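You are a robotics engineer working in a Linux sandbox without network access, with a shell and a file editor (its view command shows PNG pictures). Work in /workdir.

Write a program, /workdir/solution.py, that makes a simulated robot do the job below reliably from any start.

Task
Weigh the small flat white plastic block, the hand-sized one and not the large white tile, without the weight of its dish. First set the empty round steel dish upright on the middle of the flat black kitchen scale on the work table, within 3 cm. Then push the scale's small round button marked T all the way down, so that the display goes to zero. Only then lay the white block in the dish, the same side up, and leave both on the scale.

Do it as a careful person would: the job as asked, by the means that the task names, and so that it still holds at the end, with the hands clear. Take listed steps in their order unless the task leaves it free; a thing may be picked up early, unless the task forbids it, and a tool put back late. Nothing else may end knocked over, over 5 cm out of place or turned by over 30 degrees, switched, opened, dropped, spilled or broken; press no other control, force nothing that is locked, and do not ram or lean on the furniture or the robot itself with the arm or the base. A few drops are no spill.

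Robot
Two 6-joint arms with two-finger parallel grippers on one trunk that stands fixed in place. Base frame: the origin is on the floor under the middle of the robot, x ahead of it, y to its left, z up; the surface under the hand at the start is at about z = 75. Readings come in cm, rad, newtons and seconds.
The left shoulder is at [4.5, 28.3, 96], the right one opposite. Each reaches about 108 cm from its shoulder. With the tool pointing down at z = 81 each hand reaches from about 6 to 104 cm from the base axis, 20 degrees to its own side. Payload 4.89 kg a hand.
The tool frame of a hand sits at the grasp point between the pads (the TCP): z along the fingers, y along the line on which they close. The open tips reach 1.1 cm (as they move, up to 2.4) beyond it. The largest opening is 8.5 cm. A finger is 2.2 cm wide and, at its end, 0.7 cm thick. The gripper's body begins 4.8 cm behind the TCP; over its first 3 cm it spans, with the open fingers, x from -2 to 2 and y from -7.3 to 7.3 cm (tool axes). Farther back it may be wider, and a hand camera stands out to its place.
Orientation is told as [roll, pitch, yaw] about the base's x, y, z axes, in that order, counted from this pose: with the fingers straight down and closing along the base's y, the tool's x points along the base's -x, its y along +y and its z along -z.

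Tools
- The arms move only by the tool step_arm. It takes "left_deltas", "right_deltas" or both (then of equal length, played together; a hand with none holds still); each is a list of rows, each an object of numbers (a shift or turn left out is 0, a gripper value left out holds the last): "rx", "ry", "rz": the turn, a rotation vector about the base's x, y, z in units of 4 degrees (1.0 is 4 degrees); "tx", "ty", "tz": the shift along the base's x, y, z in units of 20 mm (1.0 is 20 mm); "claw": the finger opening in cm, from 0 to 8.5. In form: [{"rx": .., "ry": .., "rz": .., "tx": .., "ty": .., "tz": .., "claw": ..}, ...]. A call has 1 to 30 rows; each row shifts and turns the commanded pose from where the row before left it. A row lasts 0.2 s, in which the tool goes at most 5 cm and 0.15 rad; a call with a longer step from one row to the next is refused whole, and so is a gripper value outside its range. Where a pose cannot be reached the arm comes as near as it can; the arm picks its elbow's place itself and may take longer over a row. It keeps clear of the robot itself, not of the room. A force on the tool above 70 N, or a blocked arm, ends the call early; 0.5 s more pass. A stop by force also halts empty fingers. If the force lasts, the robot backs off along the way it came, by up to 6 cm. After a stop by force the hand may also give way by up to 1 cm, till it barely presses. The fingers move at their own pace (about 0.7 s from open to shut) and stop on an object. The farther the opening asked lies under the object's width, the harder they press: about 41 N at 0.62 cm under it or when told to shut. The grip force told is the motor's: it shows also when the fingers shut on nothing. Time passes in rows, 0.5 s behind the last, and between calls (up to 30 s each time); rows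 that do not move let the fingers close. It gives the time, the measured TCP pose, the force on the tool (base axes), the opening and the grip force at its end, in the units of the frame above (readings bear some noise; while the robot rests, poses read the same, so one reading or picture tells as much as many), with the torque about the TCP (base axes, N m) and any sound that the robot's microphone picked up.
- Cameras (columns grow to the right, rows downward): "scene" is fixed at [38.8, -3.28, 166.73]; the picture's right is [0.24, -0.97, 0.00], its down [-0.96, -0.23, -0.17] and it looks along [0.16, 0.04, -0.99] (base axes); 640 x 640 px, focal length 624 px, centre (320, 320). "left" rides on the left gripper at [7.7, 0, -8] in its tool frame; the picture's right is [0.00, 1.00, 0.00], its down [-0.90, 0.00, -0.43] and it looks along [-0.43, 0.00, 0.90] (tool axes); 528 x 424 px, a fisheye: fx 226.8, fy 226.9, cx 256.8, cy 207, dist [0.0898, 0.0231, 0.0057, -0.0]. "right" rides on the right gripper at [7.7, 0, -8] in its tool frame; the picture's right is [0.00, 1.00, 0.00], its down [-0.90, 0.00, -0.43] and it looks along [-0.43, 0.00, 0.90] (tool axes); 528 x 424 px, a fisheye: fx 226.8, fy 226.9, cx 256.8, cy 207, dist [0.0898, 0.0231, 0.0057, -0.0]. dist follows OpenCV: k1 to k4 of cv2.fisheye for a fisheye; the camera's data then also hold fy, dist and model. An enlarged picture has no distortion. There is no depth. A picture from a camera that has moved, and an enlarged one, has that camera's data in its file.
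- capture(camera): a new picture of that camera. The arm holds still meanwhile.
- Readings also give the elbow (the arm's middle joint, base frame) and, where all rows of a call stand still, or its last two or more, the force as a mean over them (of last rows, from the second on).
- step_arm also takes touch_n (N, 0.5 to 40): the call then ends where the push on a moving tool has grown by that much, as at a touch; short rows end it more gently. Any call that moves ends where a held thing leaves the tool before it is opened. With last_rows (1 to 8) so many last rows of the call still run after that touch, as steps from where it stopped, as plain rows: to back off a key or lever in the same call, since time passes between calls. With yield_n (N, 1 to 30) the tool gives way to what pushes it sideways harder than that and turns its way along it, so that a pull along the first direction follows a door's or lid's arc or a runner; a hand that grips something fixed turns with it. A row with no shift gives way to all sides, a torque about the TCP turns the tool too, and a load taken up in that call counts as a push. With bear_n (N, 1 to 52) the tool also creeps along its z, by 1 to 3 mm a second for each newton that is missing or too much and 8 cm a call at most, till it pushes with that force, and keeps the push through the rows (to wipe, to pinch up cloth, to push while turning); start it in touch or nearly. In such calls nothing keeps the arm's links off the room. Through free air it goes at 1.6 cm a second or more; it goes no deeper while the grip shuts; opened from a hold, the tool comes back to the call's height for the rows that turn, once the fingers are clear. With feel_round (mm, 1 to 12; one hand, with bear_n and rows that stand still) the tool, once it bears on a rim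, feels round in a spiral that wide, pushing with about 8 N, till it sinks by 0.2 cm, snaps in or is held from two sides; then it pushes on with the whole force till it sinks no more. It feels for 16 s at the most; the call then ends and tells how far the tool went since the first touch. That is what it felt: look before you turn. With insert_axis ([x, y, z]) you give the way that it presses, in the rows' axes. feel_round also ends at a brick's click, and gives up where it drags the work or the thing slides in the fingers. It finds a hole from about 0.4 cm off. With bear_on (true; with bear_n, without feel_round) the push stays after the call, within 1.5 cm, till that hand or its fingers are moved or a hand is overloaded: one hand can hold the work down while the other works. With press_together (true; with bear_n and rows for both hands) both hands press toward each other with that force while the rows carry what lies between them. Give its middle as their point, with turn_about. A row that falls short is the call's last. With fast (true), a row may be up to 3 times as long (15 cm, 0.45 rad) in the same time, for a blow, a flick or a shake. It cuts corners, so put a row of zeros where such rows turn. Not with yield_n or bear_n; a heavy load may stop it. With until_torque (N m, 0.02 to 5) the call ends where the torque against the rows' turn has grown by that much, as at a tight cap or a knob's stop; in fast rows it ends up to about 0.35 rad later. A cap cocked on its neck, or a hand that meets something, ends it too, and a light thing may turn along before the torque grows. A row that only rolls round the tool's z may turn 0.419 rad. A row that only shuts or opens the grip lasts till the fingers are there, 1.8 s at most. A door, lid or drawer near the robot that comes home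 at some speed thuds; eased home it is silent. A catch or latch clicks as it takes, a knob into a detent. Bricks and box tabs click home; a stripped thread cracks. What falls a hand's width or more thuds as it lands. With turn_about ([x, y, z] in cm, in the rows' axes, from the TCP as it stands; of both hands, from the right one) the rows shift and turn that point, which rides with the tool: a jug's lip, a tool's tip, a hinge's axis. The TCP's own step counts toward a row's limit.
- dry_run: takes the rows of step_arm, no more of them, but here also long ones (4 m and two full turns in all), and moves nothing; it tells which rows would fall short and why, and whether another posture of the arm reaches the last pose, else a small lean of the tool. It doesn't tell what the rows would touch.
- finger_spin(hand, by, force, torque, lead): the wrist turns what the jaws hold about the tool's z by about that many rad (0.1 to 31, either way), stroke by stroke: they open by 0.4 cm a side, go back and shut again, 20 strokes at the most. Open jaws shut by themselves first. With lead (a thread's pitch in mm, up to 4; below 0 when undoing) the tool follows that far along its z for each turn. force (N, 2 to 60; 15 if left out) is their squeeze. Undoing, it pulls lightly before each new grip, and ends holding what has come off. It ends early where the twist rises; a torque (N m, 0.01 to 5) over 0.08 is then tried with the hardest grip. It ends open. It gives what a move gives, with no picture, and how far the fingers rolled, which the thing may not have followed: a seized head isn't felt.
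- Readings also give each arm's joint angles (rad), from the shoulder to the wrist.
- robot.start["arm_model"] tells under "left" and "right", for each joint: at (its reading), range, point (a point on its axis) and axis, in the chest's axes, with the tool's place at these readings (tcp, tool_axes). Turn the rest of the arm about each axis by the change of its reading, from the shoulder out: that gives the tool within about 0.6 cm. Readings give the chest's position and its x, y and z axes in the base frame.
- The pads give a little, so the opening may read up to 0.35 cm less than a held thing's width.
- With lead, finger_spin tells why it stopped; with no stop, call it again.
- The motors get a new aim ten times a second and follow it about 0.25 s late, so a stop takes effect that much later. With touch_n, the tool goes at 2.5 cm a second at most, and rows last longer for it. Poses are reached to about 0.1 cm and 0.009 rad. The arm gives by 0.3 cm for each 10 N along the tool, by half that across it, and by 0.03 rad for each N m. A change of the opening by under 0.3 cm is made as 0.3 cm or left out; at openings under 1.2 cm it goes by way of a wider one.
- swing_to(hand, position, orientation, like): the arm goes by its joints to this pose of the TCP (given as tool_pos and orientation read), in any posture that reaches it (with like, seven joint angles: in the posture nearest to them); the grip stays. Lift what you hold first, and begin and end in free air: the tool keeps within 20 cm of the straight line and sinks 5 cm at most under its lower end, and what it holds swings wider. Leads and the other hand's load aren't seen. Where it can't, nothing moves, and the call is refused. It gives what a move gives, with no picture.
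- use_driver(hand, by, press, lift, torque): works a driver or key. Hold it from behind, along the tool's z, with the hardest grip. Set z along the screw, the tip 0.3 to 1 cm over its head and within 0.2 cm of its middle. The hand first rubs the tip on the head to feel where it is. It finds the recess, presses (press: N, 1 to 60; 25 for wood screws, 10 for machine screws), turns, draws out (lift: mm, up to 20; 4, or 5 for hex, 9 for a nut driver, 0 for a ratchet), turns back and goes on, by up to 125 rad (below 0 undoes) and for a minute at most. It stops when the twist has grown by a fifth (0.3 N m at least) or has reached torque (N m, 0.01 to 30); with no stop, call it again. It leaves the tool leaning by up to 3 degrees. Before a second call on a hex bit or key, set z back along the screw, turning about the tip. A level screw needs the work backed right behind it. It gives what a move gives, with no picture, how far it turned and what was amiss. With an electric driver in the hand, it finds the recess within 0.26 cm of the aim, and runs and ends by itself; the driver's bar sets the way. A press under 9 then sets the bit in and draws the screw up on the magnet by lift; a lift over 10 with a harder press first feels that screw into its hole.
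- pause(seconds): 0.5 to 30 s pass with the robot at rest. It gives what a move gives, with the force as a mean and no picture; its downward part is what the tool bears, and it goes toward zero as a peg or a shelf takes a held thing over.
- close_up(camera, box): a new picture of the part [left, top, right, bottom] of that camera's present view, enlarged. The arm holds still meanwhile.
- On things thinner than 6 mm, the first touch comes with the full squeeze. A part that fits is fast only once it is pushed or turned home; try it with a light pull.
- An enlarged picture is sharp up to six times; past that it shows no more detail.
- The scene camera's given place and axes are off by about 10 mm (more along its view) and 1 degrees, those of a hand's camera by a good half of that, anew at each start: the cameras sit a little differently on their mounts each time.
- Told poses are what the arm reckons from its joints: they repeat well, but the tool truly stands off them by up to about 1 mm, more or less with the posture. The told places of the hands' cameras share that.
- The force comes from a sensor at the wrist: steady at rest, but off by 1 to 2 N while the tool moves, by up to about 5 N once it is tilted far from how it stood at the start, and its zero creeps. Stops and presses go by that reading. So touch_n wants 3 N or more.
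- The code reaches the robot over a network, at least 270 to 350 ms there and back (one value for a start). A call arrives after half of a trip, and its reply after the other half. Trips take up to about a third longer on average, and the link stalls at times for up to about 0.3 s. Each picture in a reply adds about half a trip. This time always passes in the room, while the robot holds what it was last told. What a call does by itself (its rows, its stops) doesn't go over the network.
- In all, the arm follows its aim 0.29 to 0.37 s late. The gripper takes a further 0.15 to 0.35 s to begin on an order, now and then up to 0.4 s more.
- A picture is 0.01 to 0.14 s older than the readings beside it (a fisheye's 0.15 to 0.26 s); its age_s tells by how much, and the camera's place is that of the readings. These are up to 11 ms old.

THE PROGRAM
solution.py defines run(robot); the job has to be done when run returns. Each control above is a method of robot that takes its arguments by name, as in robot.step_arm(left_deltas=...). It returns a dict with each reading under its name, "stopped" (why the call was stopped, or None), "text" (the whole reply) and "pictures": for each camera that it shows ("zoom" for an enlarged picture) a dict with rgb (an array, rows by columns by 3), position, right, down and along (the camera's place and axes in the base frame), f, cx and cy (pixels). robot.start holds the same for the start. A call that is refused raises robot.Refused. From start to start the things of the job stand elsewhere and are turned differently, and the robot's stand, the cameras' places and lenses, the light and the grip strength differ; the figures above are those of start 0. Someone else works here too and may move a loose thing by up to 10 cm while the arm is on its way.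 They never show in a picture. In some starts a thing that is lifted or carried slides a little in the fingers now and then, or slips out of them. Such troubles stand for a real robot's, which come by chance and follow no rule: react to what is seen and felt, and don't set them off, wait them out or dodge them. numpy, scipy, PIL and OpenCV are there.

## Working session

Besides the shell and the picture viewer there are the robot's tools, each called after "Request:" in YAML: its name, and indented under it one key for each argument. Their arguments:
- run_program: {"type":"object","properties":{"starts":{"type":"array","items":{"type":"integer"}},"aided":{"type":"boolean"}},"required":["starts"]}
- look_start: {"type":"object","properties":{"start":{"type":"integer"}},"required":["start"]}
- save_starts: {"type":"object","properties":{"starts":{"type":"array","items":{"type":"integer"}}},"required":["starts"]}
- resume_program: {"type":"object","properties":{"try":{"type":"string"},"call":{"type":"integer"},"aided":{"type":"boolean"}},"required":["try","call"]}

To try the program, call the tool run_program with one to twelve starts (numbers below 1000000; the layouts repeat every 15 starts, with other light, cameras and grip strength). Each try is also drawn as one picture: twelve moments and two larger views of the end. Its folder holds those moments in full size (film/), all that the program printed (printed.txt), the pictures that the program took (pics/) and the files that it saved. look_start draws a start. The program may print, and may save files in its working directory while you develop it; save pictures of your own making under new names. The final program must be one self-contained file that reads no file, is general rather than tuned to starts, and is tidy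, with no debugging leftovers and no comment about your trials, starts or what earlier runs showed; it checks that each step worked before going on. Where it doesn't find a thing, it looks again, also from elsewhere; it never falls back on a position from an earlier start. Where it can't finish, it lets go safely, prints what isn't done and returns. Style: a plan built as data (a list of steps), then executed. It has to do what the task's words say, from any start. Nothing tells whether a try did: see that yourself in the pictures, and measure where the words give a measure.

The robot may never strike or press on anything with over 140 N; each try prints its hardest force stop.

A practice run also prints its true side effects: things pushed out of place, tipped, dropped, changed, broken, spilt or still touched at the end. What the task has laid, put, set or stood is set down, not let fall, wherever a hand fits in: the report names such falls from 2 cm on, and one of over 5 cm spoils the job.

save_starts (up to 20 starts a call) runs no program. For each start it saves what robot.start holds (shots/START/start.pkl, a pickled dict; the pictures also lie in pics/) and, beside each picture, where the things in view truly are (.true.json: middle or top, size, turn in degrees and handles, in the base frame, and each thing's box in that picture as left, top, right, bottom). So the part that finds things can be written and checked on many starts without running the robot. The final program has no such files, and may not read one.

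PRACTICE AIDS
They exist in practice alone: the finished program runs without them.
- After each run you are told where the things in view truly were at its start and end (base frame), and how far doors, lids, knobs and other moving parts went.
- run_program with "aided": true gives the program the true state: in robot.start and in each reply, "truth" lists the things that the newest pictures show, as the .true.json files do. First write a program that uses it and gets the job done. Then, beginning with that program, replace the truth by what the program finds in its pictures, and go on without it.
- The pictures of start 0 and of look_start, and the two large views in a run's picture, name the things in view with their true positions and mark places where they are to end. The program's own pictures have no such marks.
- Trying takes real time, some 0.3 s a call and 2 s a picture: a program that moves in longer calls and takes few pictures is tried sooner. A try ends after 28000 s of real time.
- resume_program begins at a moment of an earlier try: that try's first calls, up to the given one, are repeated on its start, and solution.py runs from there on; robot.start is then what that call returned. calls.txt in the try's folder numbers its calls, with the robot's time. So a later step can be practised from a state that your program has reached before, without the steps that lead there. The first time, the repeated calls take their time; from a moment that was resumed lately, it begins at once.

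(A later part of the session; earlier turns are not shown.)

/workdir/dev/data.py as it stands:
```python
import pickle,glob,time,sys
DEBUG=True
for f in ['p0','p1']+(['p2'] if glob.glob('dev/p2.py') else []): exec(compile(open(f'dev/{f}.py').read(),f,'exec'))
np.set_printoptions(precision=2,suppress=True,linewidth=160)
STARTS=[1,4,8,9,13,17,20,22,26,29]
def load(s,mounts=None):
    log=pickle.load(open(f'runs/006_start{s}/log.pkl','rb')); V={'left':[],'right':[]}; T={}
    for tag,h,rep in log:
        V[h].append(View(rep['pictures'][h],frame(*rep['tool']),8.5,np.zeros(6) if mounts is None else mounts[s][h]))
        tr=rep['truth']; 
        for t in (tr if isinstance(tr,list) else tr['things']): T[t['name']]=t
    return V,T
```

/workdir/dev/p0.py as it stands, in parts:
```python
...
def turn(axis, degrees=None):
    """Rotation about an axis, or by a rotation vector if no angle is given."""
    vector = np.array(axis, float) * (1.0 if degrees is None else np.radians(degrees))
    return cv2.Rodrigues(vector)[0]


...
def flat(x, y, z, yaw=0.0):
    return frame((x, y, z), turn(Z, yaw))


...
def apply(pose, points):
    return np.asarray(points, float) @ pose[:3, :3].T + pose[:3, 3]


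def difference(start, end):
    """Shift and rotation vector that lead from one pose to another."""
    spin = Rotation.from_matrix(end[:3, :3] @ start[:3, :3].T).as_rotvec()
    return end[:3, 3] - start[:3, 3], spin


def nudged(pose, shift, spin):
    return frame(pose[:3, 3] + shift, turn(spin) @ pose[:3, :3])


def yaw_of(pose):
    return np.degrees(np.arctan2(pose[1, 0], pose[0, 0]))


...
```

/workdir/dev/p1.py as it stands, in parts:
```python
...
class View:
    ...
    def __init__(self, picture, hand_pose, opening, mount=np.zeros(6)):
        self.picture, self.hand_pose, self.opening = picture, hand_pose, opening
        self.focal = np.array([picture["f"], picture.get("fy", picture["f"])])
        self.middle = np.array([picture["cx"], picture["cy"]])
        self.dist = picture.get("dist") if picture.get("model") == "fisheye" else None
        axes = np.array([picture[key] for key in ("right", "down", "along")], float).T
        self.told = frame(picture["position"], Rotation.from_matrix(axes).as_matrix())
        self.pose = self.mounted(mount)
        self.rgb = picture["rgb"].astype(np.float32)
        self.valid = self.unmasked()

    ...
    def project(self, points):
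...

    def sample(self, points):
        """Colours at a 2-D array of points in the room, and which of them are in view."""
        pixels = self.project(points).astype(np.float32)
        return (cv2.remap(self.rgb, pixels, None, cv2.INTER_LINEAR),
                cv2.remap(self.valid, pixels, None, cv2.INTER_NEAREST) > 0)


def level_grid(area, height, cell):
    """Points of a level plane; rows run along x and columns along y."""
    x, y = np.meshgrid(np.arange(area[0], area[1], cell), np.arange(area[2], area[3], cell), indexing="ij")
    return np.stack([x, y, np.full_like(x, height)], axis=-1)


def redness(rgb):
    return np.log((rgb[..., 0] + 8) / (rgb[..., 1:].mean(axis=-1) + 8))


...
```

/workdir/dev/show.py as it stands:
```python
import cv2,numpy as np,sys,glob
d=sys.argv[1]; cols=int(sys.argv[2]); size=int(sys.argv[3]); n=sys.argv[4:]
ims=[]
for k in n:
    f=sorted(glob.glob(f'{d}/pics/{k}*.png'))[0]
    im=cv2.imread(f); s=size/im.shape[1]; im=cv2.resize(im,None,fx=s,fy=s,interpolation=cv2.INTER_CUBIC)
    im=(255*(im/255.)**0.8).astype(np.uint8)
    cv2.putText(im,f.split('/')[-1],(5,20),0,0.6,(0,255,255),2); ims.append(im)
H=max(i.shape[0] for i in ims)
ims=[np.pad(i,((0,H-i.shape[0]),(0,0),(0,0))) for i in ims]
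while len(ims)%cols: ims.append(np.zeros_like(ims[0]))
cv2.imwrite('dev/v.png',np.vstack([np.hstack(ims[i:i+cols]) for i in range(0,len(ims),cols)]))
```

View /workdir/dev/v.png

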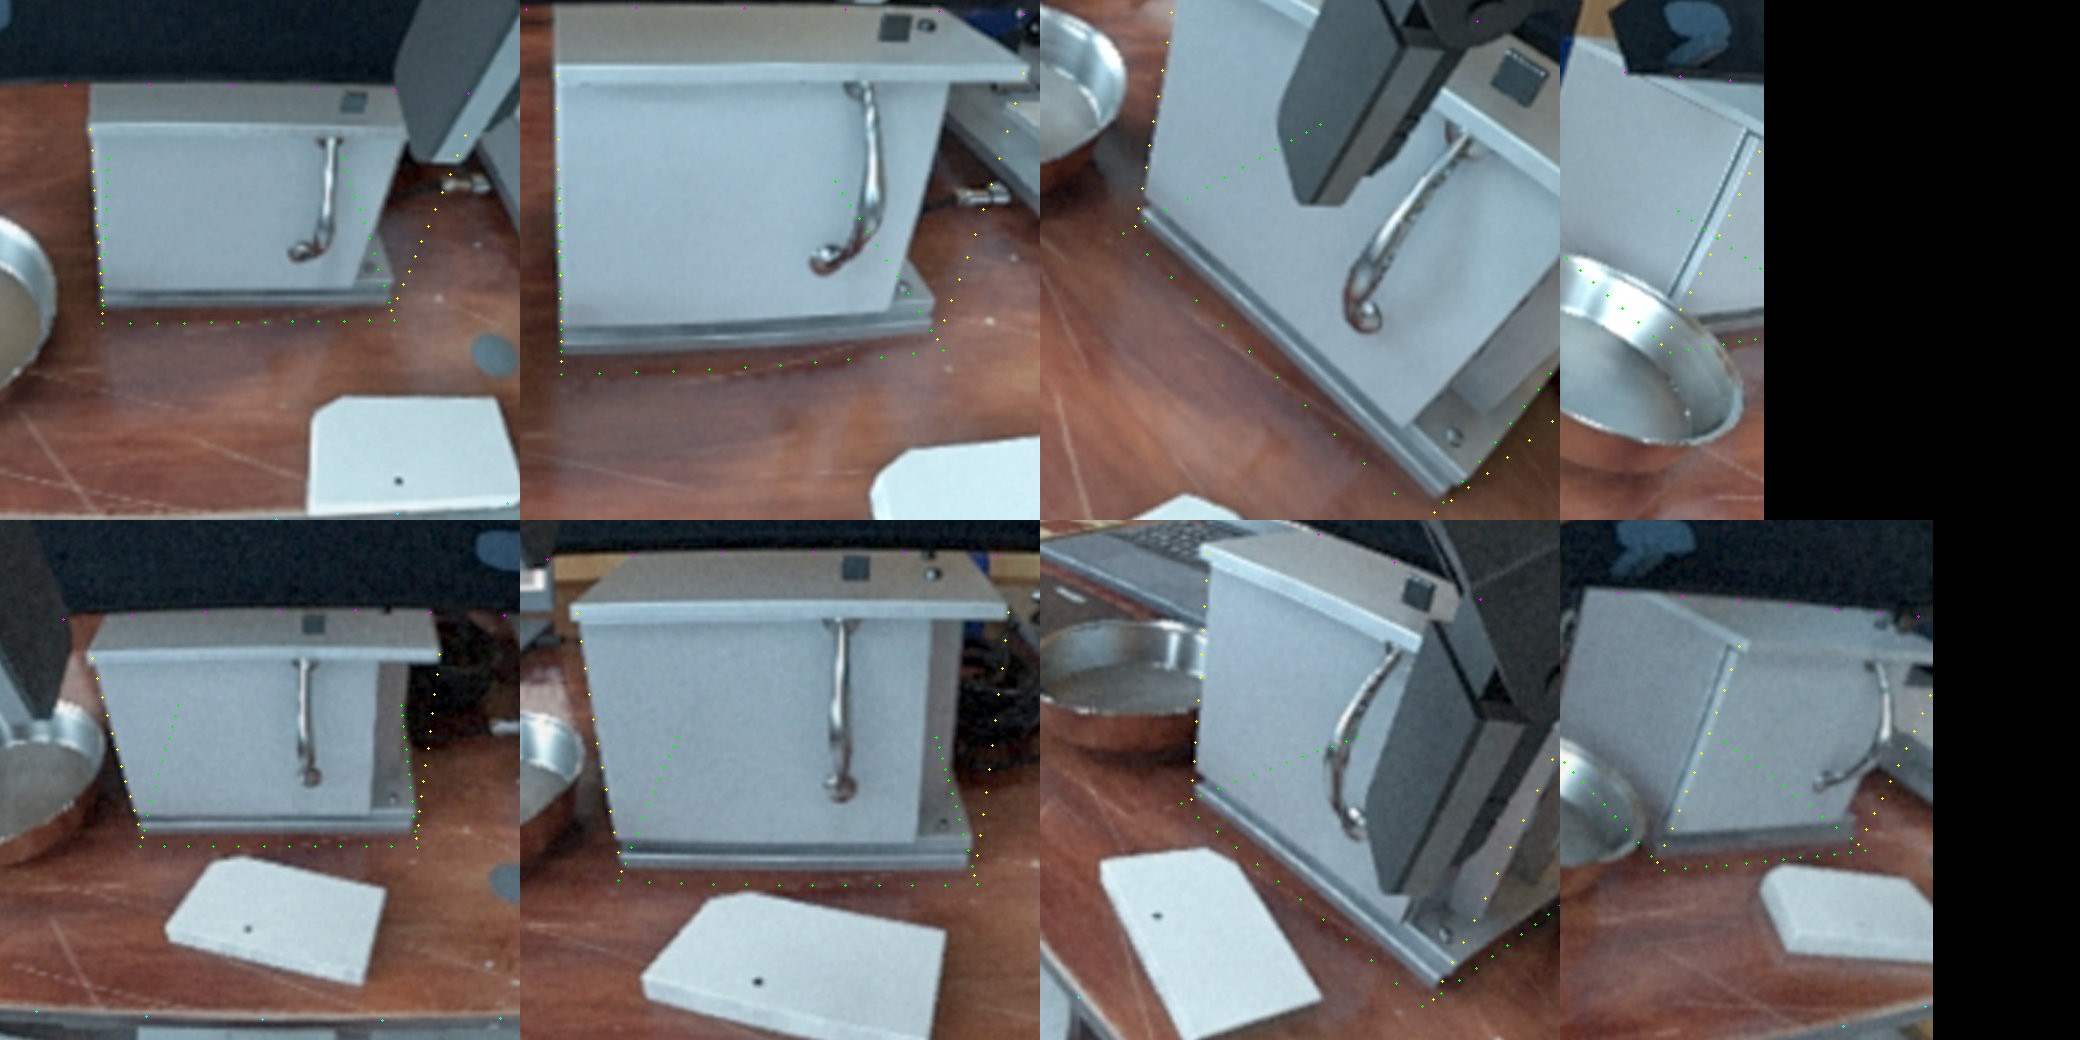

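```bash
cd /workdir; cat > dev/p2.py <<'E'


# ---------------------------------------------------------------- finding things

Outline = namedtuple("Outline", "points tangents normals depth cue")
Thing = namedtuple("Thing", "outlines yaws least_support")
BRIGHTER, GREYER, ANY_STEP = np.float32([0, 0.5, 0.5]), np.float32([-1, 0.5, 0.5]), None


def outline(paths, cue, depth=0.0, face=Z, spacing=0.5):
    """Points on the border of a face that lies left of the paths and stands out by the cue."""
    points, tangents = [], []
    for path in paths:
        for a, b in zip(np.array(path[:-1], float), np.array(path[1:], float)):
            length = np.linalg.norm(b - a)
            count = max(1, round(length / spacing))
            points += [a + (b - a) * (i + 0.5) / count for i in range(count)]
            tangents += [(b - a) / length] * count
    return Outline(np.array(points), np.array(tangents), np.cross(tangents, face), -depth * face, cue)


def loop(spots, height):
    return [(x, y, height) for x, y in [*spots, spots[0]]]


def ring(radius, height, count):
    angles = np.arange(count) * 2 * np.pi / count
    return np.c_[radius * np.cos(angles), radius * np.sin(angles), np.full(count, height)]


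# Each thing has its origin in the middle of its underside.
SCALE_TOP, PAN, BUTTON = 1.8, (1.5, 0.0, 1.8), (-8.6, -5.5, 2.1)
DISPLAY = (-9.98, -7.52, -3.0, 3.0)
DISH_TOP, DISH_RIM, DISH_SLOPE = 4.2, 7.3, 20.0
BLOCK_TOP, BLOCK_WIDTH = 1.4, 6.2
BLOCK_CORNERS = [(-2.85, -5.8), (3.0, -5.55), (3.15, 3.45), (2.25, 4.95), (-3.1, 5.6)]
TABLE_EDGE = -13.4

SCALE = Thing([outline([loop([(DISPLAY[i], DISPLAY[j]) for i, j in ((0, 2), (1, 2), (1, 3), (0, 3))], SCALE_TOP)],
                       BRIGHTER, spacing=0.3),
               outline([[(-9 * s, -8.5 * s, SCALE_TOP), (9 * s, -8.5 * s, SCALE_TOP)] for s in (-1, 1)]
                       + [[(11 * s, -6.5 * s, SCALE_TOP), (11 * s, 6.5 * s, SCALE_TOP)] for s in (-1, 1)],
                       GREYER, SCALE_TOP, spacing=1.0)], range(0, 360, 4), 0.5)
DISH = Thing([outline([loop(ring(DISH_RIM, 0, 90)[:, :2], DISH_TOP - 0.1)], ANY_STEP)], [0], 0.5)
BLOCK = Thing([outline([loop(BLOCK_CORNERS, BLOCK_TOP)], BRIGHTER, BLOCK_TOP, spacing=0.4)], range(0, 360, 6), 0.5)
LOCKER = Thing([outline([[(10, 9.05, 0), (0, 9.05, 0), (0, -9.05, 0), (4, -9.05, 0)]], GREYER),
                outline([[(TABLE_EDGE, -20, 0), (TABLE_EDGE, 40, 0)]], GREYER, spacing=2.0),
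                outline([[(0, 9.05, 12), (0, 9.05, 1)]], GREYER, face=-X)], range(-12, 13, 2), 0.4)

RESTING = np.array([1.5, 1.5, 0.005, 0.001, 0.001, 0.3])
LOOSE = np.array([1.0, 1.0, 0.3, 0.08, 0.08, 0.3])
E
cat >> dev/p2.py <<'E'


def edge_field(views, edge, base, area, cell):
    """Outward direction of the edges that the views show at the height of an outline."""
    total, count = 0j, 0.0
    top = base + edge.points[0, 2]
    for view in views:
        for height, away in ((top, 1), (top + edge.depth[2], -1)) if edge.depth.any() else ((top, 0),):
            grid = level_grid(area, height, cell)
            rgb, seen = view.sample(grid)
            seen = cv2.erode(seen.astype(np.uint8), np.ones((5, 5))) > 0
            if edge.cue is ANY_STEP:
                rgb = cv2.GaussianBlur(np.sqrt(255 * rgb), None, 0.8)
                along_x, along_y = np.gradient(rgb, axis=(0, 1))
                slope = (along_x + 1j * along_y)
                field = (slope ** 2).mean(axis=2) / ((np.abs(slope) ** 2).mean(axis=2) + 4.0 ** 2)
            else:
                along_x, along_y = np.gradient(cv2.GaussianBlur(rgb @ edge.cue, None, 1.0))
                slope = -(along_x + 1j * along_y)
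                field = slope / np.hypot(np.abs(slope), 8.0 if edge.cue is BRIGHTER else 4.0)
                sight = grid[..., :2] - view.pose[:2, 3]
                field *= away * (field.real * sight[..., 0] + field.imag * sight[..., 1]) >= 0
            total = total + field * seen
            count = count + seen * (0.5 if away else 1.0)
    return (total / np.maximum(count, 1.0)).astype(np.complex64)


def guesses(thing, views, base, area, count=4, cell=0.25):
    """The likeliest level poses of a thing that rests at a height within an area."""
    border = int(max(np.abs(edge.points).max() for edge in thing.outlines) * 1.3 / cell) + 1
    wide = np.array(area) + min(border * cell, 14.0) * np.array([-1, 1, -1, 1])
    level = [edge for edge in thing.outlines if np.ptp(edge.points[:, 2]) < 1e-6]
    fields = [np.pad(edge_field(views, edge, base, wide, cell), border) for edge in level]
    grid = level_grid(area, base, cell)
    rows, columns = grid.shape[:2]
    origin = border + round((area[0] - wide[0]) / cell)
    best, best_yaw = np.full((rows, columns), -np.inf), np.zeros((rows, columns))
    for yaw in thing.yaws:
        score, rotation = np.zeros((rows, columns), np.float32), turn(Z, yaw)
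        for edge, field in zip(level, fields):
            cells = origin + np.round(edge.points @ rotation.T / cell).astype(int)
            normals = (edge.normals @ rotation.T) @ np.array([1, -1j, 0])
            for (i, j, _), normal in zip(cells, np.complex64(normals ** (2 if edge.cue is ANY_STEP else 1))):
                score += (field[i:i + rows, j:j + columns] * normal).real
        best_yaw[score > best] = yaw
        best = np.maximum(best, score)
    found = []
    for _ in range(count):
        i, j = np.unravel_index(best.argmax(), best.shape)
        found.append((flat(*grid[i, j], best_yaw[i, j]), best[i, j] / sum(len(edge.points) for edge in level)))
        best[np.linalg.norm(grid - grid[i, j], axis=2) < 2.0] = -np.inf
    return found


def trace(edge, pose, view, reach):
    """Look across an outline for its edge: pose Jacobian, miss and weight of each point in view."""
    points, rotation = apply(pose, edge.points), pose[:3, :3]
    normals = edge.normals @ rotation.T
    points += np.outer(((view.pose[:3, 3] - points) * normals).sum(axis=1) > 0, rotation @ edge.depth)
    pixels = view.project(points)
    slope = np.stack([view.project(points + 0.01 * axis) - pixels for axis in (X, Y, Z)], axis=2) * 100
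    along = np.einsum("nij,nj->ni", slope, edge.tangents @ rotation.T)
    along /= np.linalg.norm(along, axis=1, keepdims=True)
    across = along[:, ::-1] * [1, -1]
    gain = np.einsum("ni,nij->nj", across, slope)
    outward = np.sign((gain * normals).sum(axis=1))[:, None]
    across, gain = across * outward, gain * outward
    size = np.linalg.norm(gain, axis=1)
    share = np.linspace(-1, 1, 41)
    offsets = np.outer(np.maximum(reach * size, 3.0), share)
    line = pixels[:, None] + offsets[..., None] * across[:, None]

    def step(direction):
        (inner, seen), (outer, also) = (view.colours(line + side * direction[:, None]) for side in (-1.2, 1.2))
        change = np.linalg.norm(inner - outer, axis=2) / 1.7 if edge.cue is ANY_STEP else (inner - outer) @ edge.cue
        return change, (seen & also).all(axis=1)

    contrast, seen = step(across)
    contrast = contrast - 0.5 * np.abs(step(along)[0])
    peak = (contrast * (1 - 0.6 * share ** 2)).argmax(axis=1)
    index = np.arange(len(points))
    for _ in range(6):
        peak = np.clip(peak, 1, len(share) - 2)
        peak += np.stack([contrast[index, peak + i] for i in (-1, 0, 1)]).argmax(axis=0) - 1
    clear = np.clip(contrast[index, peak] / 6.0 - 0.5, 0, 1) * (np.abs(share[peak]) < 0.99)
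    noise = np.hypot(0.7, 0.06 * size)
    jacobian = np.c_[gain, np.cross(points - pose[:3, 3], gain)] / noise[:, None]
    return jacobian[seen], (offsets[index, peak] / noise)[seen], clear[seen]


def fit(thing, guess, views, slack, reaches=(0.8, 0.5, 0.3, 0.3)):
    """Pose at which a thing's outlines lie on the edges in the views, and how well they do."""
    pose = guess
    for reach in reaches:
        traces = [trace(edge, pose, view, reach) for view in views for edge in thing.outlines]
        jacobian, miss, clear = (np.concatenate(part) for part in zip(*traces))
        moved, change = np.concatenate(difference(guess, pose)), np.zeros(6)
        for spread in (8.0, 4.0, 2.0, 1.5, 1.5):
            weight = clear / (1 + ((miss - jacobian @ change) / spread) ** 2)
            weighted = jacobian.T * weight / 4
            change = np.linalg.solve(weighted @ jacobian + np.diag(slack ** -2.0), weighted @ miss - moved / slack ** 2)
        pose = nudged(pose, change[:3], change[3:])
    hits = (clear * (np.abs(miss - jacobian @ change) < 1.5)).sum()
    return pose, hits / max(len(miss), 0.6 * sum(len(edge.points) for edge in thing.outlines))
E
python3 - <<'E'
import re
s=open('/workdir/dev/p1.py').read()
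s=s.replace('''    def sample(self, points):
        """Colours at a 2-D array of points in the room, and which of them are in view."""
        pixels = self.project(points).astype(np.float32)
        return (cv2.remap(self.rgb, pixels, None, cv2.INTER_LINEAR),
                cv2.remap(self.valid, pixels, None, cv2.INTER_NEAREST) > 0)
''','''    def colours(self, pixels):
        """Colours at a 2-D array of pixels, and which of them show the room."""
        pixels = pixels.astype(np.float32)
        return (cv2.remap(self.rgb, pixels, None, cv2.INTER_LINEAR),
                cv2.remap(self.valid, pixels, None, cv2.INTER_NEAREST) > 0)

    def sample(self, points):
        return self.colours(self.project(points))
''').replace('self.rgb = picture["rgb"].astype(np.float32)','self.rgb = cv2.GaussianBlur(picture["rgb"].astype(np.float32), None, 0.6)')
s=re.sub(r'def redness.*?\n\n\n','',s,flags=re.S)
open('/workdir/dev/p1.py','w').write(s)
E
cat > dev/t6.py <<'E'
exec(open('dev/data.py').read())
M=pickle.load(open('dev/mounts.pkl','rb'))
AREA=(42,92,-48,40)
for s in STARTS:
    V,T=load(s,M)
    off=np.array(T['kitchen scale']['centre'])-[66,14,75.9]
    b=T['white plastic block']
    for name,thing,h,tr in (('scale',SCALE,'left',flat(66+off[0],14+off[1],75,0)),('dish',DISH,'left',flat(*T['steel parts dish']['centre'][:2],75)),
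            ('block',BLOCK,'right',flat(*b['centre'][:2],75,b['yaw']-2.3)),('locker',LOCKER,'right',flat(65.4+off[0],-24.6+off[1],75))):
        if len(sys.argv)>1 and name not in sys.argv: continue
        t=time.time(); G=guesses(thing,V[h],75,AREA); t1=time.time()-t
        F=[fit(thing,g,V[h],RESTING) for g,_ in G]
        p=F[0][0]; e=np.linalg.inv(tr)@p
        print(s,name,'coarse',np.array([g[1] for g in G]),'support',np.array([f[1] for f in F]),'err',e[:2,3],round(yaw_of(e),1),'t %.1f %.1f'%(t1,time.time()-t-t1))
E
python3 dev/t6.py | sort -k2,2 -s
```

```text
1 block coarse [0.95 0.66 0.56 0.5 ] support [0.93 0.68 0.51 0.48] err [-0.05 -0.06] -0.2 t 0.3 0.1
4 block coarse [0.95 0.57 0.53 0.46] support [0.94 0.55 0.52 0.62] err [-0.16 -0.01] -0.4 t 0.3 0.0
8 block coarse [0.97 0.62 0.62 0.5 ] support [1.   0.65 0.63 0.4 ] err [0.05 0.1 ] -0.4 t 0.3 0.1
9 block coarse [0.97 0.54 0.54 0.54] support [0.96 0.59 0.49 0.56] err [-0.12  0.02] -0.4 t 0.3 0.0
13 block coarse [0.96 0.58 0.49 0.48] support [1.   0.71 0.6  0.59] err [-0.05 -0.06] -0.4 t 0.3 0.0
17 block coarse [0.96 0.61 0.56 0.55] support [0.94 0.59 0.61 0.69] err [-0.15 -0.05] -0.5 t 0.3 0.1
20 block coarse [0.96 0.58 0.51 0.46] support [0.96 0.5  0.49 0.41] err [ 0.01 -0.05] -0.3 t 0.3 0.1
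22 block coarse [0.95 0.59 0.57 0.51] support [0.96 0.47 0.6  0.76] err [-0.06 -0.09] -0.4 t 0.3 0.1
26 block coarse [0.93 0.55 0.54 0.52] support [0.97 0.43 0.71 0.38] err [-0.06 -0.02] -0.4 t 0.3 0.1
29 block coarse [0.98 0.59 0.48 0.47] support [0.97 0.56 0.57 0.56] err [-0.09 -0.07] -1.0 t 0.3 0.1
1 dish coarse [0.53 0.29 0.28 0.27] support [0.65 0.43 0.3  0.29] err [-0.22  0.5 ] -0.1 t 0.1 0.1
4 dish coarse [0.55 0.33 0.31 0.25] support [0.7  0.33 0.44 0.4 ] err [-0.29  0.23] 0.0 t 0.1 0.1
8 dish coarse [0.52 0.33 0.31 0.26] support [0.77 0.33 0.57 0.28] err [-0.7   0.58] 0.0 t 0.1 0.1
9 dish coarse [0.5  0.26 0.26 0.26] support [0.61 0.27 0.45 0.54] err [-0.32 -0.02] -0.0 t 0.1 0.1
13 dish coarse [0.66 0.28 0.23 0.23] support [0.71 0.45 0.24 0.19] err [-0.18  0.5 ] 0.1 t 0.1 0.1
17 dish coarse [0.48 0.33 0.28 0.27] support [0.66 0.32 0.41 0.5 ] err [-0.41  0.38] -0.0 t 0.1 0.1
20 dish coarse [0.6  0.29 0.27 0.27] support [0.5  0.43 0.4  0.41] err [-0.15  0.15] 0.1 t 0.1 0.1
22 dish coarse [0.5  0.27 0.24 0.24] support [0.61 0.39 0.33 0.34] err [-0.09  0.37] 0.4 t 0.1 0.1
26 dish coarse [0.61 0.29 0.26 0.21] support [0.53 0.39 0.32 0.25] err [-0.37  0.21] 0.0 t 0.1 0.1
29 dish coarse [0.52 0.3  0.21 0.21] support [0.7  0.42 0.24 0.21] err [0.05 0.28] -0.1 t 0.1 0.1
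1 locker coarse [0.73 0.64 0.58 0.56] support [0.76 0.55 0.52 0.54] err [0.3 0.1] -0.3 t 0.2 0.1
4 locker coarse [0.67 0.58 0.57 0.56] support [0.71 0.51 0.51 0.53] err [0.29 0.12] -0.2 t 0.2 0.1
8 locker coarse [0.73 0.6  0.53 0.51] support [0.74 0.5  0.53 0.47] err [0.44 0.07] -0.0 t 0.2 0.1
9 locker coarse [0.79 0.67 0.65 0.65] support [0.81 0.58 0.56 0.6 ] err [0.26 0.18] -0.2 t 0.2 0.1
13 locker coarse [0.76 0.64 0.57 0.57] support [0.76 0.5  0.47 0.53] err [0.27 0.1 ] 0.0 t 0.2 0.1
17 locker coarse [0.68 0.59 0.57 0.54] support [0.72 0.53 0.49 0.49] err [0.3  0.09] -0.2 t 0.2 0.1
20 locker coarse [0.71 0.65 0.61 0.57] support [0.74 0.54 0.53 0.5 ] err [0.33 0.18] -0.3 t 0.2 0.1
22 locker coarse [0.75 0.65 0.6  0.56] support [0.8  0.62 0.58 0.58] err [0.3  0.13] -0.3 t 0.2 0.1
26 locker coarse [0.77 0.68 0.63 0.59] support [0.79 0.58 0.58 0.51] err [0.32 0.09] -0.3 t 0.2 0.1
29 locker coarse [0.77 0.68 0.66 0.6 ] support [0.81 0.59 0.57 0.57] err [0.28 0.04] -0.5 t 0.2 0.1
1 scale coarse [0.8  0.54 0.51 0.51] support [0.73 0.73 0.72 0.51] err [-0.   0.1] -0.1 t 0.7 0.1
4 scale coarse [0.85 0.54 0.54 0.51] support [0.78 0.78 0.53 0.78] err [-0.03 -0.14] 0.0 t 0.7 0.1
8 scale coarse [0.78 0.53 0.5  0.5 ] support [0.76 0.75 0.76 0.5 ] err [-0.14  0.17] 0.1 t 0.7 0.1
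9 scale coarse [0.85 0.53 0.51 0.51] support [0.8  0.8  0.51 0.8 ] err [ 0.23 -0.2 ] -0.4 t 0.7 0.1
13 scale coarse [0.89 0.56 0.54 0.52] support [0.72 0.72 0.73 0.53] err [0.07 0.14] -0.0 t 0.7 0.1
17 scale coarse [0.81 0.54 0.52 0.51] support [0.77 0.78 0.53 0.76] err [0.04 0.03] -0.1 t 0.7 0.1
20 scale coarse [0.82 0.54 0.52 0.49] support [0.81 0.81 0.52 0.81] err [ 0.26 -0.05] 0.1 t 0.7 0.1
22 scale coarse [0.77 0.49 0.48 0.47] support [0.77 0.52 0.77 0.77] err [0.25 0.09] 0.1 t 0.7 0.1
26 scale coarse [0.86 0.55 0.53 0.53] support [0.74 0.74 0.76 0.52] err [-0.04 -0.09] -0.1 t 0.7 0.1
29 scale coarse [0.85 0.54 0.53 0.52] support [0.84 0.84 0.52 0.84] err [ 0.27 -0.04] 0.0 t 0.7 0.1
```

```bash
cd /workdir; ls runs/003_start0/pics | grep png | tr '\n' ' '; echo; ls runs/005_start3/pics | grep png | tr '\n' ' '; python3 dev/show.py runs/003_start0 3 690 005 012 027 028 031 056
```

```text
000_left.png 000_right.png 000_scene.png 003_scene.png 005_left.png 009_right.png 011_scene.png 012_left.png 014_scene.png 015_left.png 016_right.png 017_scene.png 019_scene.png 020_left.png 022_scene.png 024_scene.png 027_left.png 028_zoom.png 029_scene.png 031_left.png 035_left.png 037_left.png 040_left.png 042_left.png 044_left.png 047_left.png 049_left.png 051_left.png 054_left.png 056_left.png 059_scene.png 062_right.png 066_scene.png 070_scene.png 071_right.png 
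114_left.png 115_right.png 118_right.png 120_left.png 122_right.png 124_right.png 130_left.png 131_right.png 133_right.png 136_left.png 138_right.png 140_right.png 146_left.png 147_right.png 150_right.png 152_left.png 154_right.png 156_right.png 162_left.png 163_right.png 165_right.png 167_left.png 170_right.png 172_right.png 
```

View /workdir/dev/v.png

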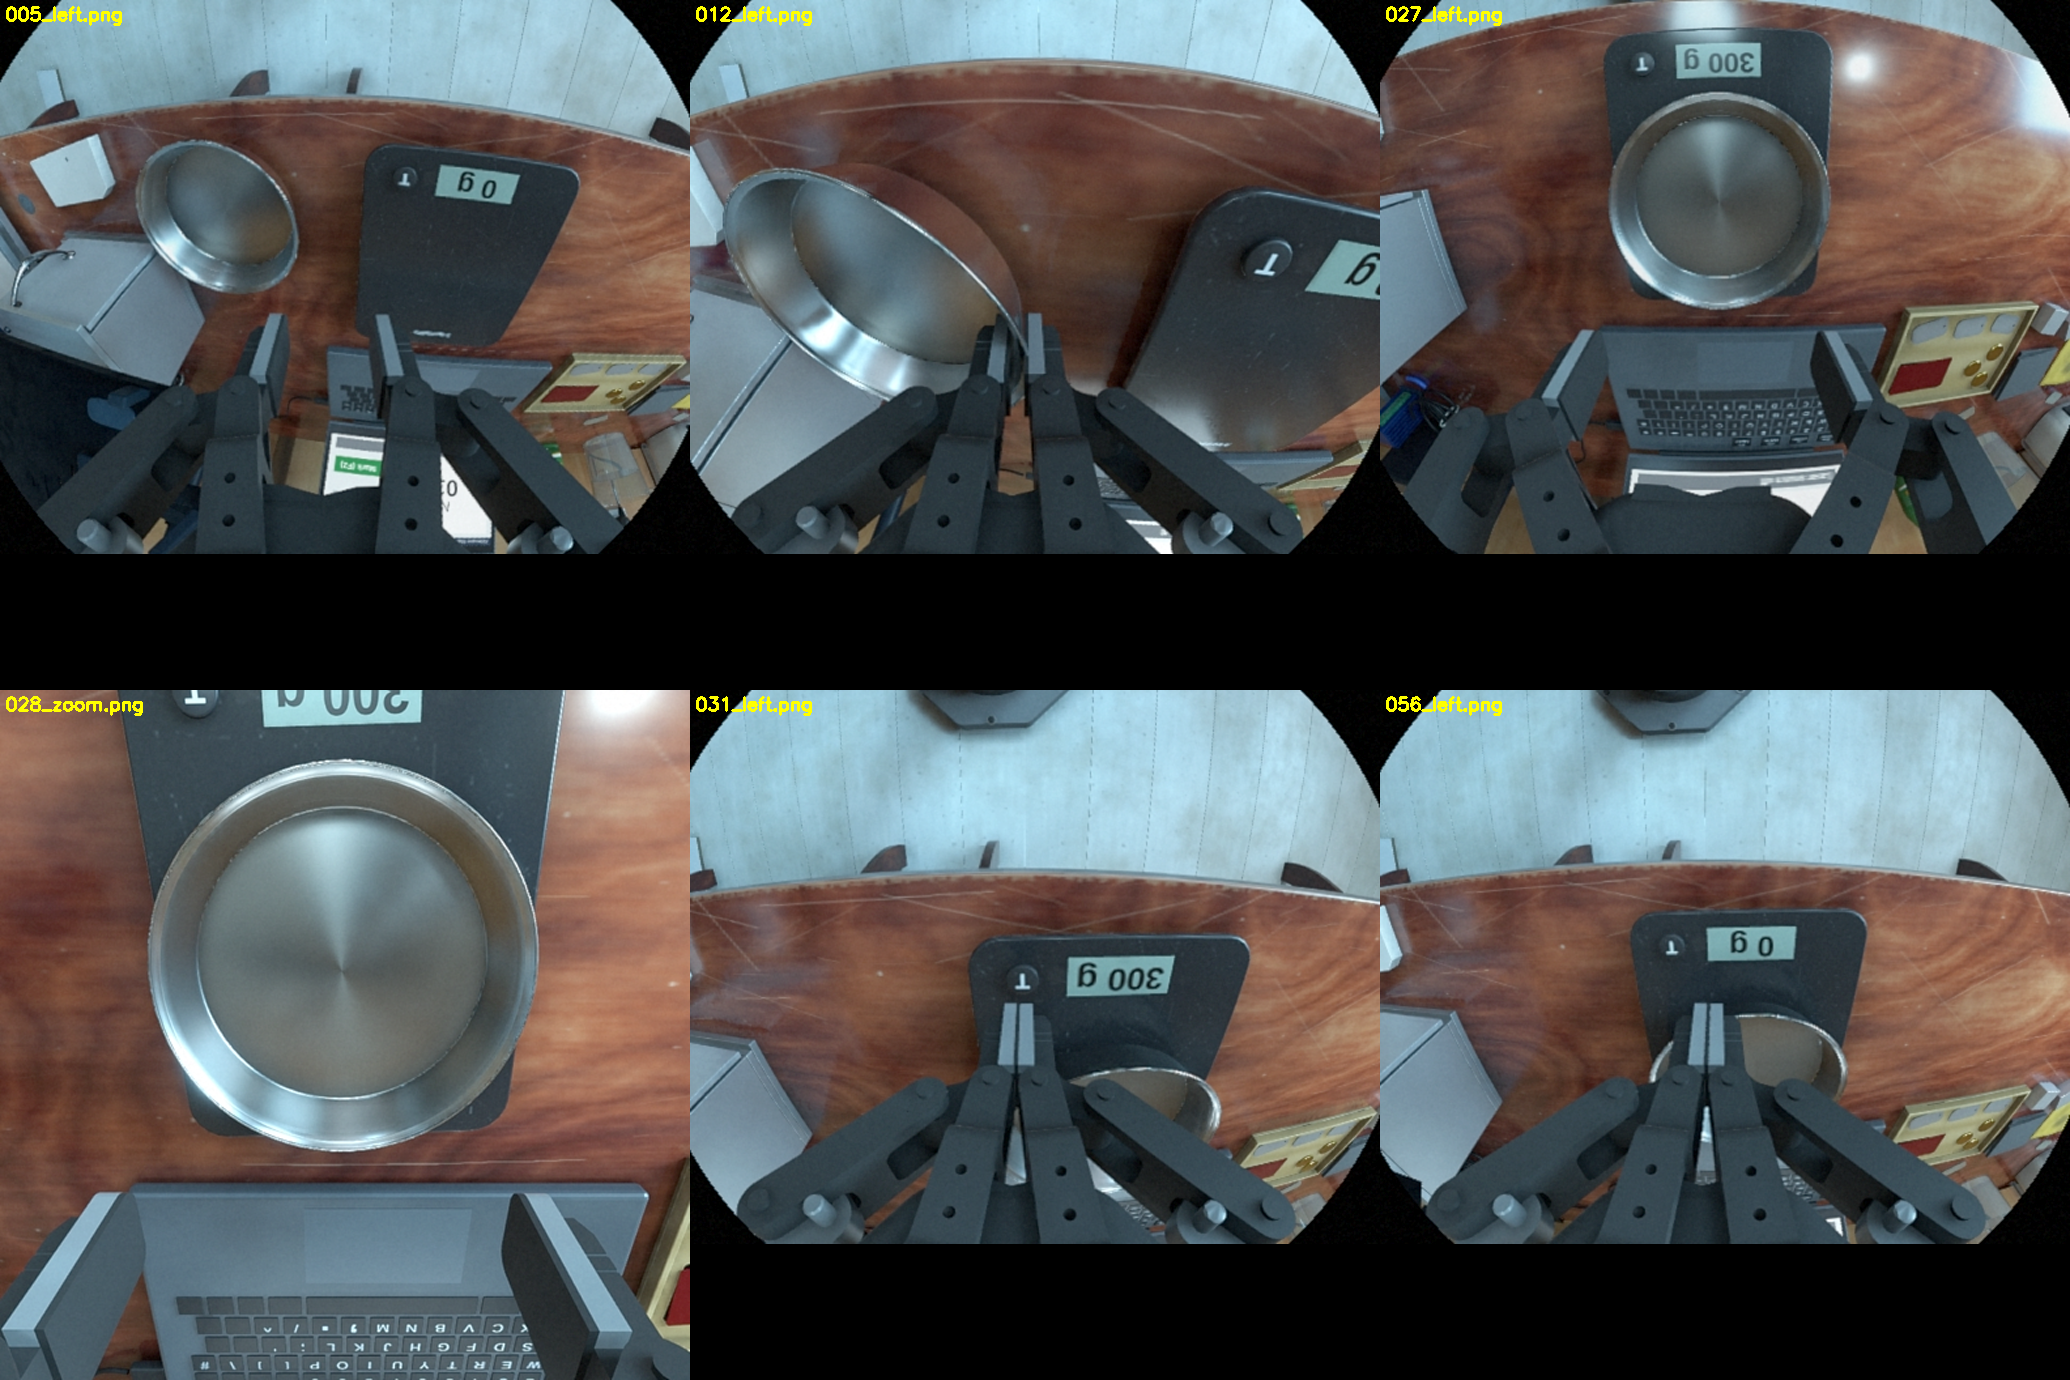

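```bash
cd /workdir; cat > dev/t7.py <<'E'
exec(open('dev/data.py').read())
M=pickle.load(open('dev/mounts.pkl','rb'))
zs=np.arange(-0.2,4.8,0.1); rs=np.arange(5.0,8.0,0.1)
S=np.zeros((len(zs),len(rs))); N=np.zeros_like(S)
a=np.radians(np.arange(0,360,4))
for s in STARTS:
    V,T=load(s,M); c=T['steel parts dish']['centre']
    for v in V['left']+V['right']:
        for i,z in enumerate(zs):
            P=np.stack([c[0]+rs[:,None]*np.cos(a),c[1]+rs[:,None]*np.sin(a),np.full((len(rs),len(a)),75+z)],-1)
            p=v.project(P); t=np.roll(p,1,1)-np.roll(p,-1,1); t/=np.linalg.norm(t,axis=2,keepdims=True); n=t[...,::-1]*[1,-1]
            (A,s1),(B,s2)=v.colours(p+0.7*n),v.colours(p-0.7*n)
            d=np.linalg.norm(A-B,axis=2); d=d/np.hypot(d,20)
            S[i]+=(d*s1*s2).sum(1); N[i]+=(s1*s2).sum(1)
S/=N
print('    ',' '.join('%3.0f'%(r*10) for r in rs))
for z,row in list(zip(zs,S))[::-1]:
    if z<1 or z>3: print('%4.1f'%z,' '.join('%3.0f'%(x*100) for x in row))
E
python3 dev/t7.py
```

```text
      50  51  52  53  54  55  56  57  58  59  60  61  62  63  64  65  66  67  68  69  70  71  72  73  74  75  76  77  78  79
 4.7  34  34  35  35  36  37  37  38  39  40  41  41  42  44  45  47  48  49  51  52  53  53  53  52  52  51  51  50  49  48
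 4.6  32  33  33  34  35  35  36  37  38  39  39  40  41  42  44  45  47  48  50  52  55  56  58  59  59  59  57  54  52  50
 4.5  31  31  32  32  33  34  35  36  37  37  38  39  40  41  42  43  45  47  49  52  55  58  62  65  67  67  64  60  56  52
 4.4  29  29  30  31  32  33  33  34  35  36  37  38  39  40  41  42  43  45  47  51  55  60  65  70  73  72  71  68  61  54
 4.3  27  28  28  29  30  31  32  33  34  35  36  37  38  39  40  41  43  44  46  50  55  61  68  73  76  77  77  73  66  57
 4.2  26  26  27  27  28  29  30  31  32  33  34  35  37  38  39  41  42  44  47  51  56  62  68  73  77  81  82  77  69  59
 4.1  26  26  26  26  27  27  28  29  30  31  32  33  35  36  38  41  43  45  49  54  59  63  67  70  77  82  82  77  69  60
 4.0  26  25  25  25  26  26  26  27  28  29  30  31  33  35  37  40  43  47  52  58  63  65  65  69  76  80  80  75  67  59
 3.9  26  25  25  25  25  25  26  26  27  27  28  30  31  33  36  40  43  48  54  60  66  68  68  69  73  76  75  70  64  57
 3.8  26  26  25  25  25  25  25  25  26  26  27  29  30  33  36  39  43  48  55  62  67  69  70  70  71  71  69  64  59  54
 3.7  26  26  25  25  25  25  25  25  26  26  27  28  30  33  36  39  43  48  55  62  67  69  70  69  68  66  63  59  55  51
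 3.6  26  26  26  25  25  25  25  26  26  27  28  29  31  33  36  39  43  49  55  61  66  68  68  66  64  62  58  55  52  49
 3.5  26  26  26  26  26  26  26  27  27  28  29  31  32  35  37  40  44  49  54  59  63  65  65  62  60  58  54  51  49  47
 3.4  27  27  27  27  27  27  28  28  29  30  31  32  34  36  39  41  44  48  52  56  59  61  60  58  55  53  51  49  47  46
 3.3  28  28  28  28  28  29  29  30  31  32  33  35  37  38  40  42  44  47  50  52  55  56  55  53  51  49  47  46  46  45
 3.2  28  29  29  29  30  30  31  32  33  34  36  37  39  41  42  43  44  46  47  49  50  51  51  49  47  46  44  44  44  44
 3.1  30  30  30  31  31  32  33  34  35  37  38  39  41  42  42  43  44  44  45  45  46  46  47  46  45  43  42  42  42  42
 0.9  28  29  29  30  31  32  33  34  36  38  41  44  47  49  49  47  45  43  41  39  39  38  37  36  35  35  34  33  32  32
 0.8  28  28  29  29  31  32  33  34  36  38  40  42  43  44  44  43  43  42  41  40  40  39  39  38  37  36  35  34  33  33
 0.7  27  28  28  29  30  32  33  34  36  38  39  39  39  39  40  40  40  41  41  41  41  40  40  39  38  38  37  36  34  34
 0.6  27  27  28  29  31  32  33  35  36  37  37  36  36  35  36  37  38  39  40  40  41  41  41  40  40  39  38  37  36  35
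 0.5  27  27  28  30  31  32  33  35  35  35  35  34  33  33  34  35  36  37  39  39  40  41  41  41  40  39  39  37  36  36
 0.4  27  28  29  30  31  32  33  34  34  33  32  32  32  32  33  34  35  36  37  38  39  40  40  40  40  40  39  38  37  36
 0.3  28  28  29  30  31  32  32  33  32  31  31  30  31  31  32  33  34  35  36  37  38  39  39  39  40  39  39  38  37  37
 0.2  28  29  29  30  31  31  31  31  30  30  30  30  30  31  31  32  33  34  35  37  38  38  38  38  38  38  38  37  37  37
 0.1  29  29  30  30  30  30  30  29  29  29  29  29  30  30  31  32  33  34  35  36  37  37  37  37  37  37  37  36  37  37
 0.0  29  29  29  30  29  29  28  28  28  28  28  29  29  30  30  31  32  33  35  36  36  36  36  36  36  35  35  35  36  36
-0.1  29  29  29  29  29  28  28  27  27  28  28  29  29  29  30  31  32  33  35  35  35  35  35  35  35  34  34  34  35  35
-0.2  29  29  29  29  28  27  27  27  27  27  28  28  29  29  30  31  32  33  34  35  35  35  34  34  34  33  33  33  34  34
```

```bash
cd /workdir; sed -i 's/if z<1 or z>3/if 0.75<z<2.1/' dev/t7.py; python3 dev/t7.py; python3 - <<'E'
import pickle,numpy as np
np.set_printoptions(precision=2,suppress=True,linewidth=160)
s=pickle.load(open('/workdir/shots/0/start.pkl','rb'))
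print(s.keys())
for k,v in s['arm_model']['left'].items(): print(k,np.array(v).round(2).tolist())
E
```

```text
      50  51  52  53  54  55  56  57  58  59  60  61  62  63  64  65  66  67  68  69  70  71  72  73  74  75  76  77  78  79
 2.0  44  45  46  47  48  47  46  45  43  42  41  39  38  37  35  35  34  35  36  37  36  36  35  35  34  33  33  33  33  32
 1.9  43  44  46  47  47  48  47  47  45  44  42  40  38  36  35  34  34  35  37  37  36  36  35  34  33  33  32  32  32  32
 1.8  41  43  44  45  47  47  48  47  47  46  45  43  40  37  35  34  35  36  37  37  36  35  34  33  32  32  32  32  32  32
 1.7  40  41  42  44  45  46  47  48  48  47  47  45  42  40  37  36  37  38  38  37  36  34  33  32  31  31  31  31  31  31
 1.6  38  39  40  41  43  44  45  47  48  48  48  47  45  42  40  39  40  39  38  36  34  33  32  31  30  30  31  31  31  31
 1.5  36  37  38  39  40  41  43  45  46  48  48  48  47  45  44  44  43  41  38  35  33  31  30  30  30  30  30  31  31  31
 1.4  34  35  36  37  38  39  41  42  44  46  48  49  49  49  48  48  46  43  39  35  32  31  30  29  30  30  30  31  31  31
 1.3  32  33  34  35  36  37  38  40  42  43  46  49  51  52  52  51  48  44  39  35  33  31  30  30  30  30  30  31  31  31
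 1.2  31  32  32  33  34  35  36  38  39  41  44  48  52  54  55  53  48  44  39  36  34  32  31  30  30  31  31  31  31  31
 1.1  30  30  31  32  33  33  34  35  37  40  43  47  51  55  55  53  48  43  40  37  35  34  33  32  32  31  31  31  31  31
 1.0  29  29  30  31  31  32  33  34  36  38  42  45  49  53  53  51  47  43  40  38  37  36  35  34  34  33  32  32  32  31
 0.9  28  29  29  30  31  32  33  34  36  38  41  44  47  49  49  47  45  43  41  39  39  38  37  36  35  35  34  33  32  32
 0.8  28  28  29  29  31  32  33  34  36  38  40  42  43  44  44  43  43  42  41  40  40  39  39  38  37  36  35  34  33  33
dict_keys(['stopped', 'text', 'time_s', 'left_tool_pos', 'left_orientation', 'left_ft_force', 'left_ft_torque', 'left_gripper_width', 'left_finger_force', 'left_joint angles', 'left_elbow', 'right_tool_pos', 'right_orientation', 'right_ft_force', 'right_ft_torque', 'right_gripper_width', 'right_finger_force', 'right_joint angles', 'right_elbow', 'chest position', 'chest axes', 'pictures', 'arm_model'])
at [0.11, 0.19, 0.0, 1.56, 1.75, 1.57, 0.11]
range [[-2.97, 2.97], [-1.66, 1.95], [0.0, 0.0], [0.03, 2.86], [-1.15, 4.76], [-2.97, 2.97], [-3.05, 3.05]]
point [[6.0, 42.0, 0.0], [4.54, 28.28, 0.0], [4.54, 28.28, 0.0], [13.75, 40.47, 41.77], [52.1, 36.38, 34.76], [50.75, 23.75, 34.76], [60.69, 22.69, 24.76]]
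axis [[0.0, 0.0, -1.0], [0.11, 0.99, 0.0], [0.0, 0.0, 0.0], [0.11, 0.99, 0.0], [-0.11, -0.99, 0.0], [0.99, -0.11, -0.0], [0.0, 0.0, 1.0]]Traceback (most recent call last):
  File "<stdin>", line 5, in <module>
numpy._core._exceptions._UFuncOutputCastingError: Cannot cast ufunc 'multiply' output from dtype('float64') to dtype('bool') with casting rule 'same_kind'
```

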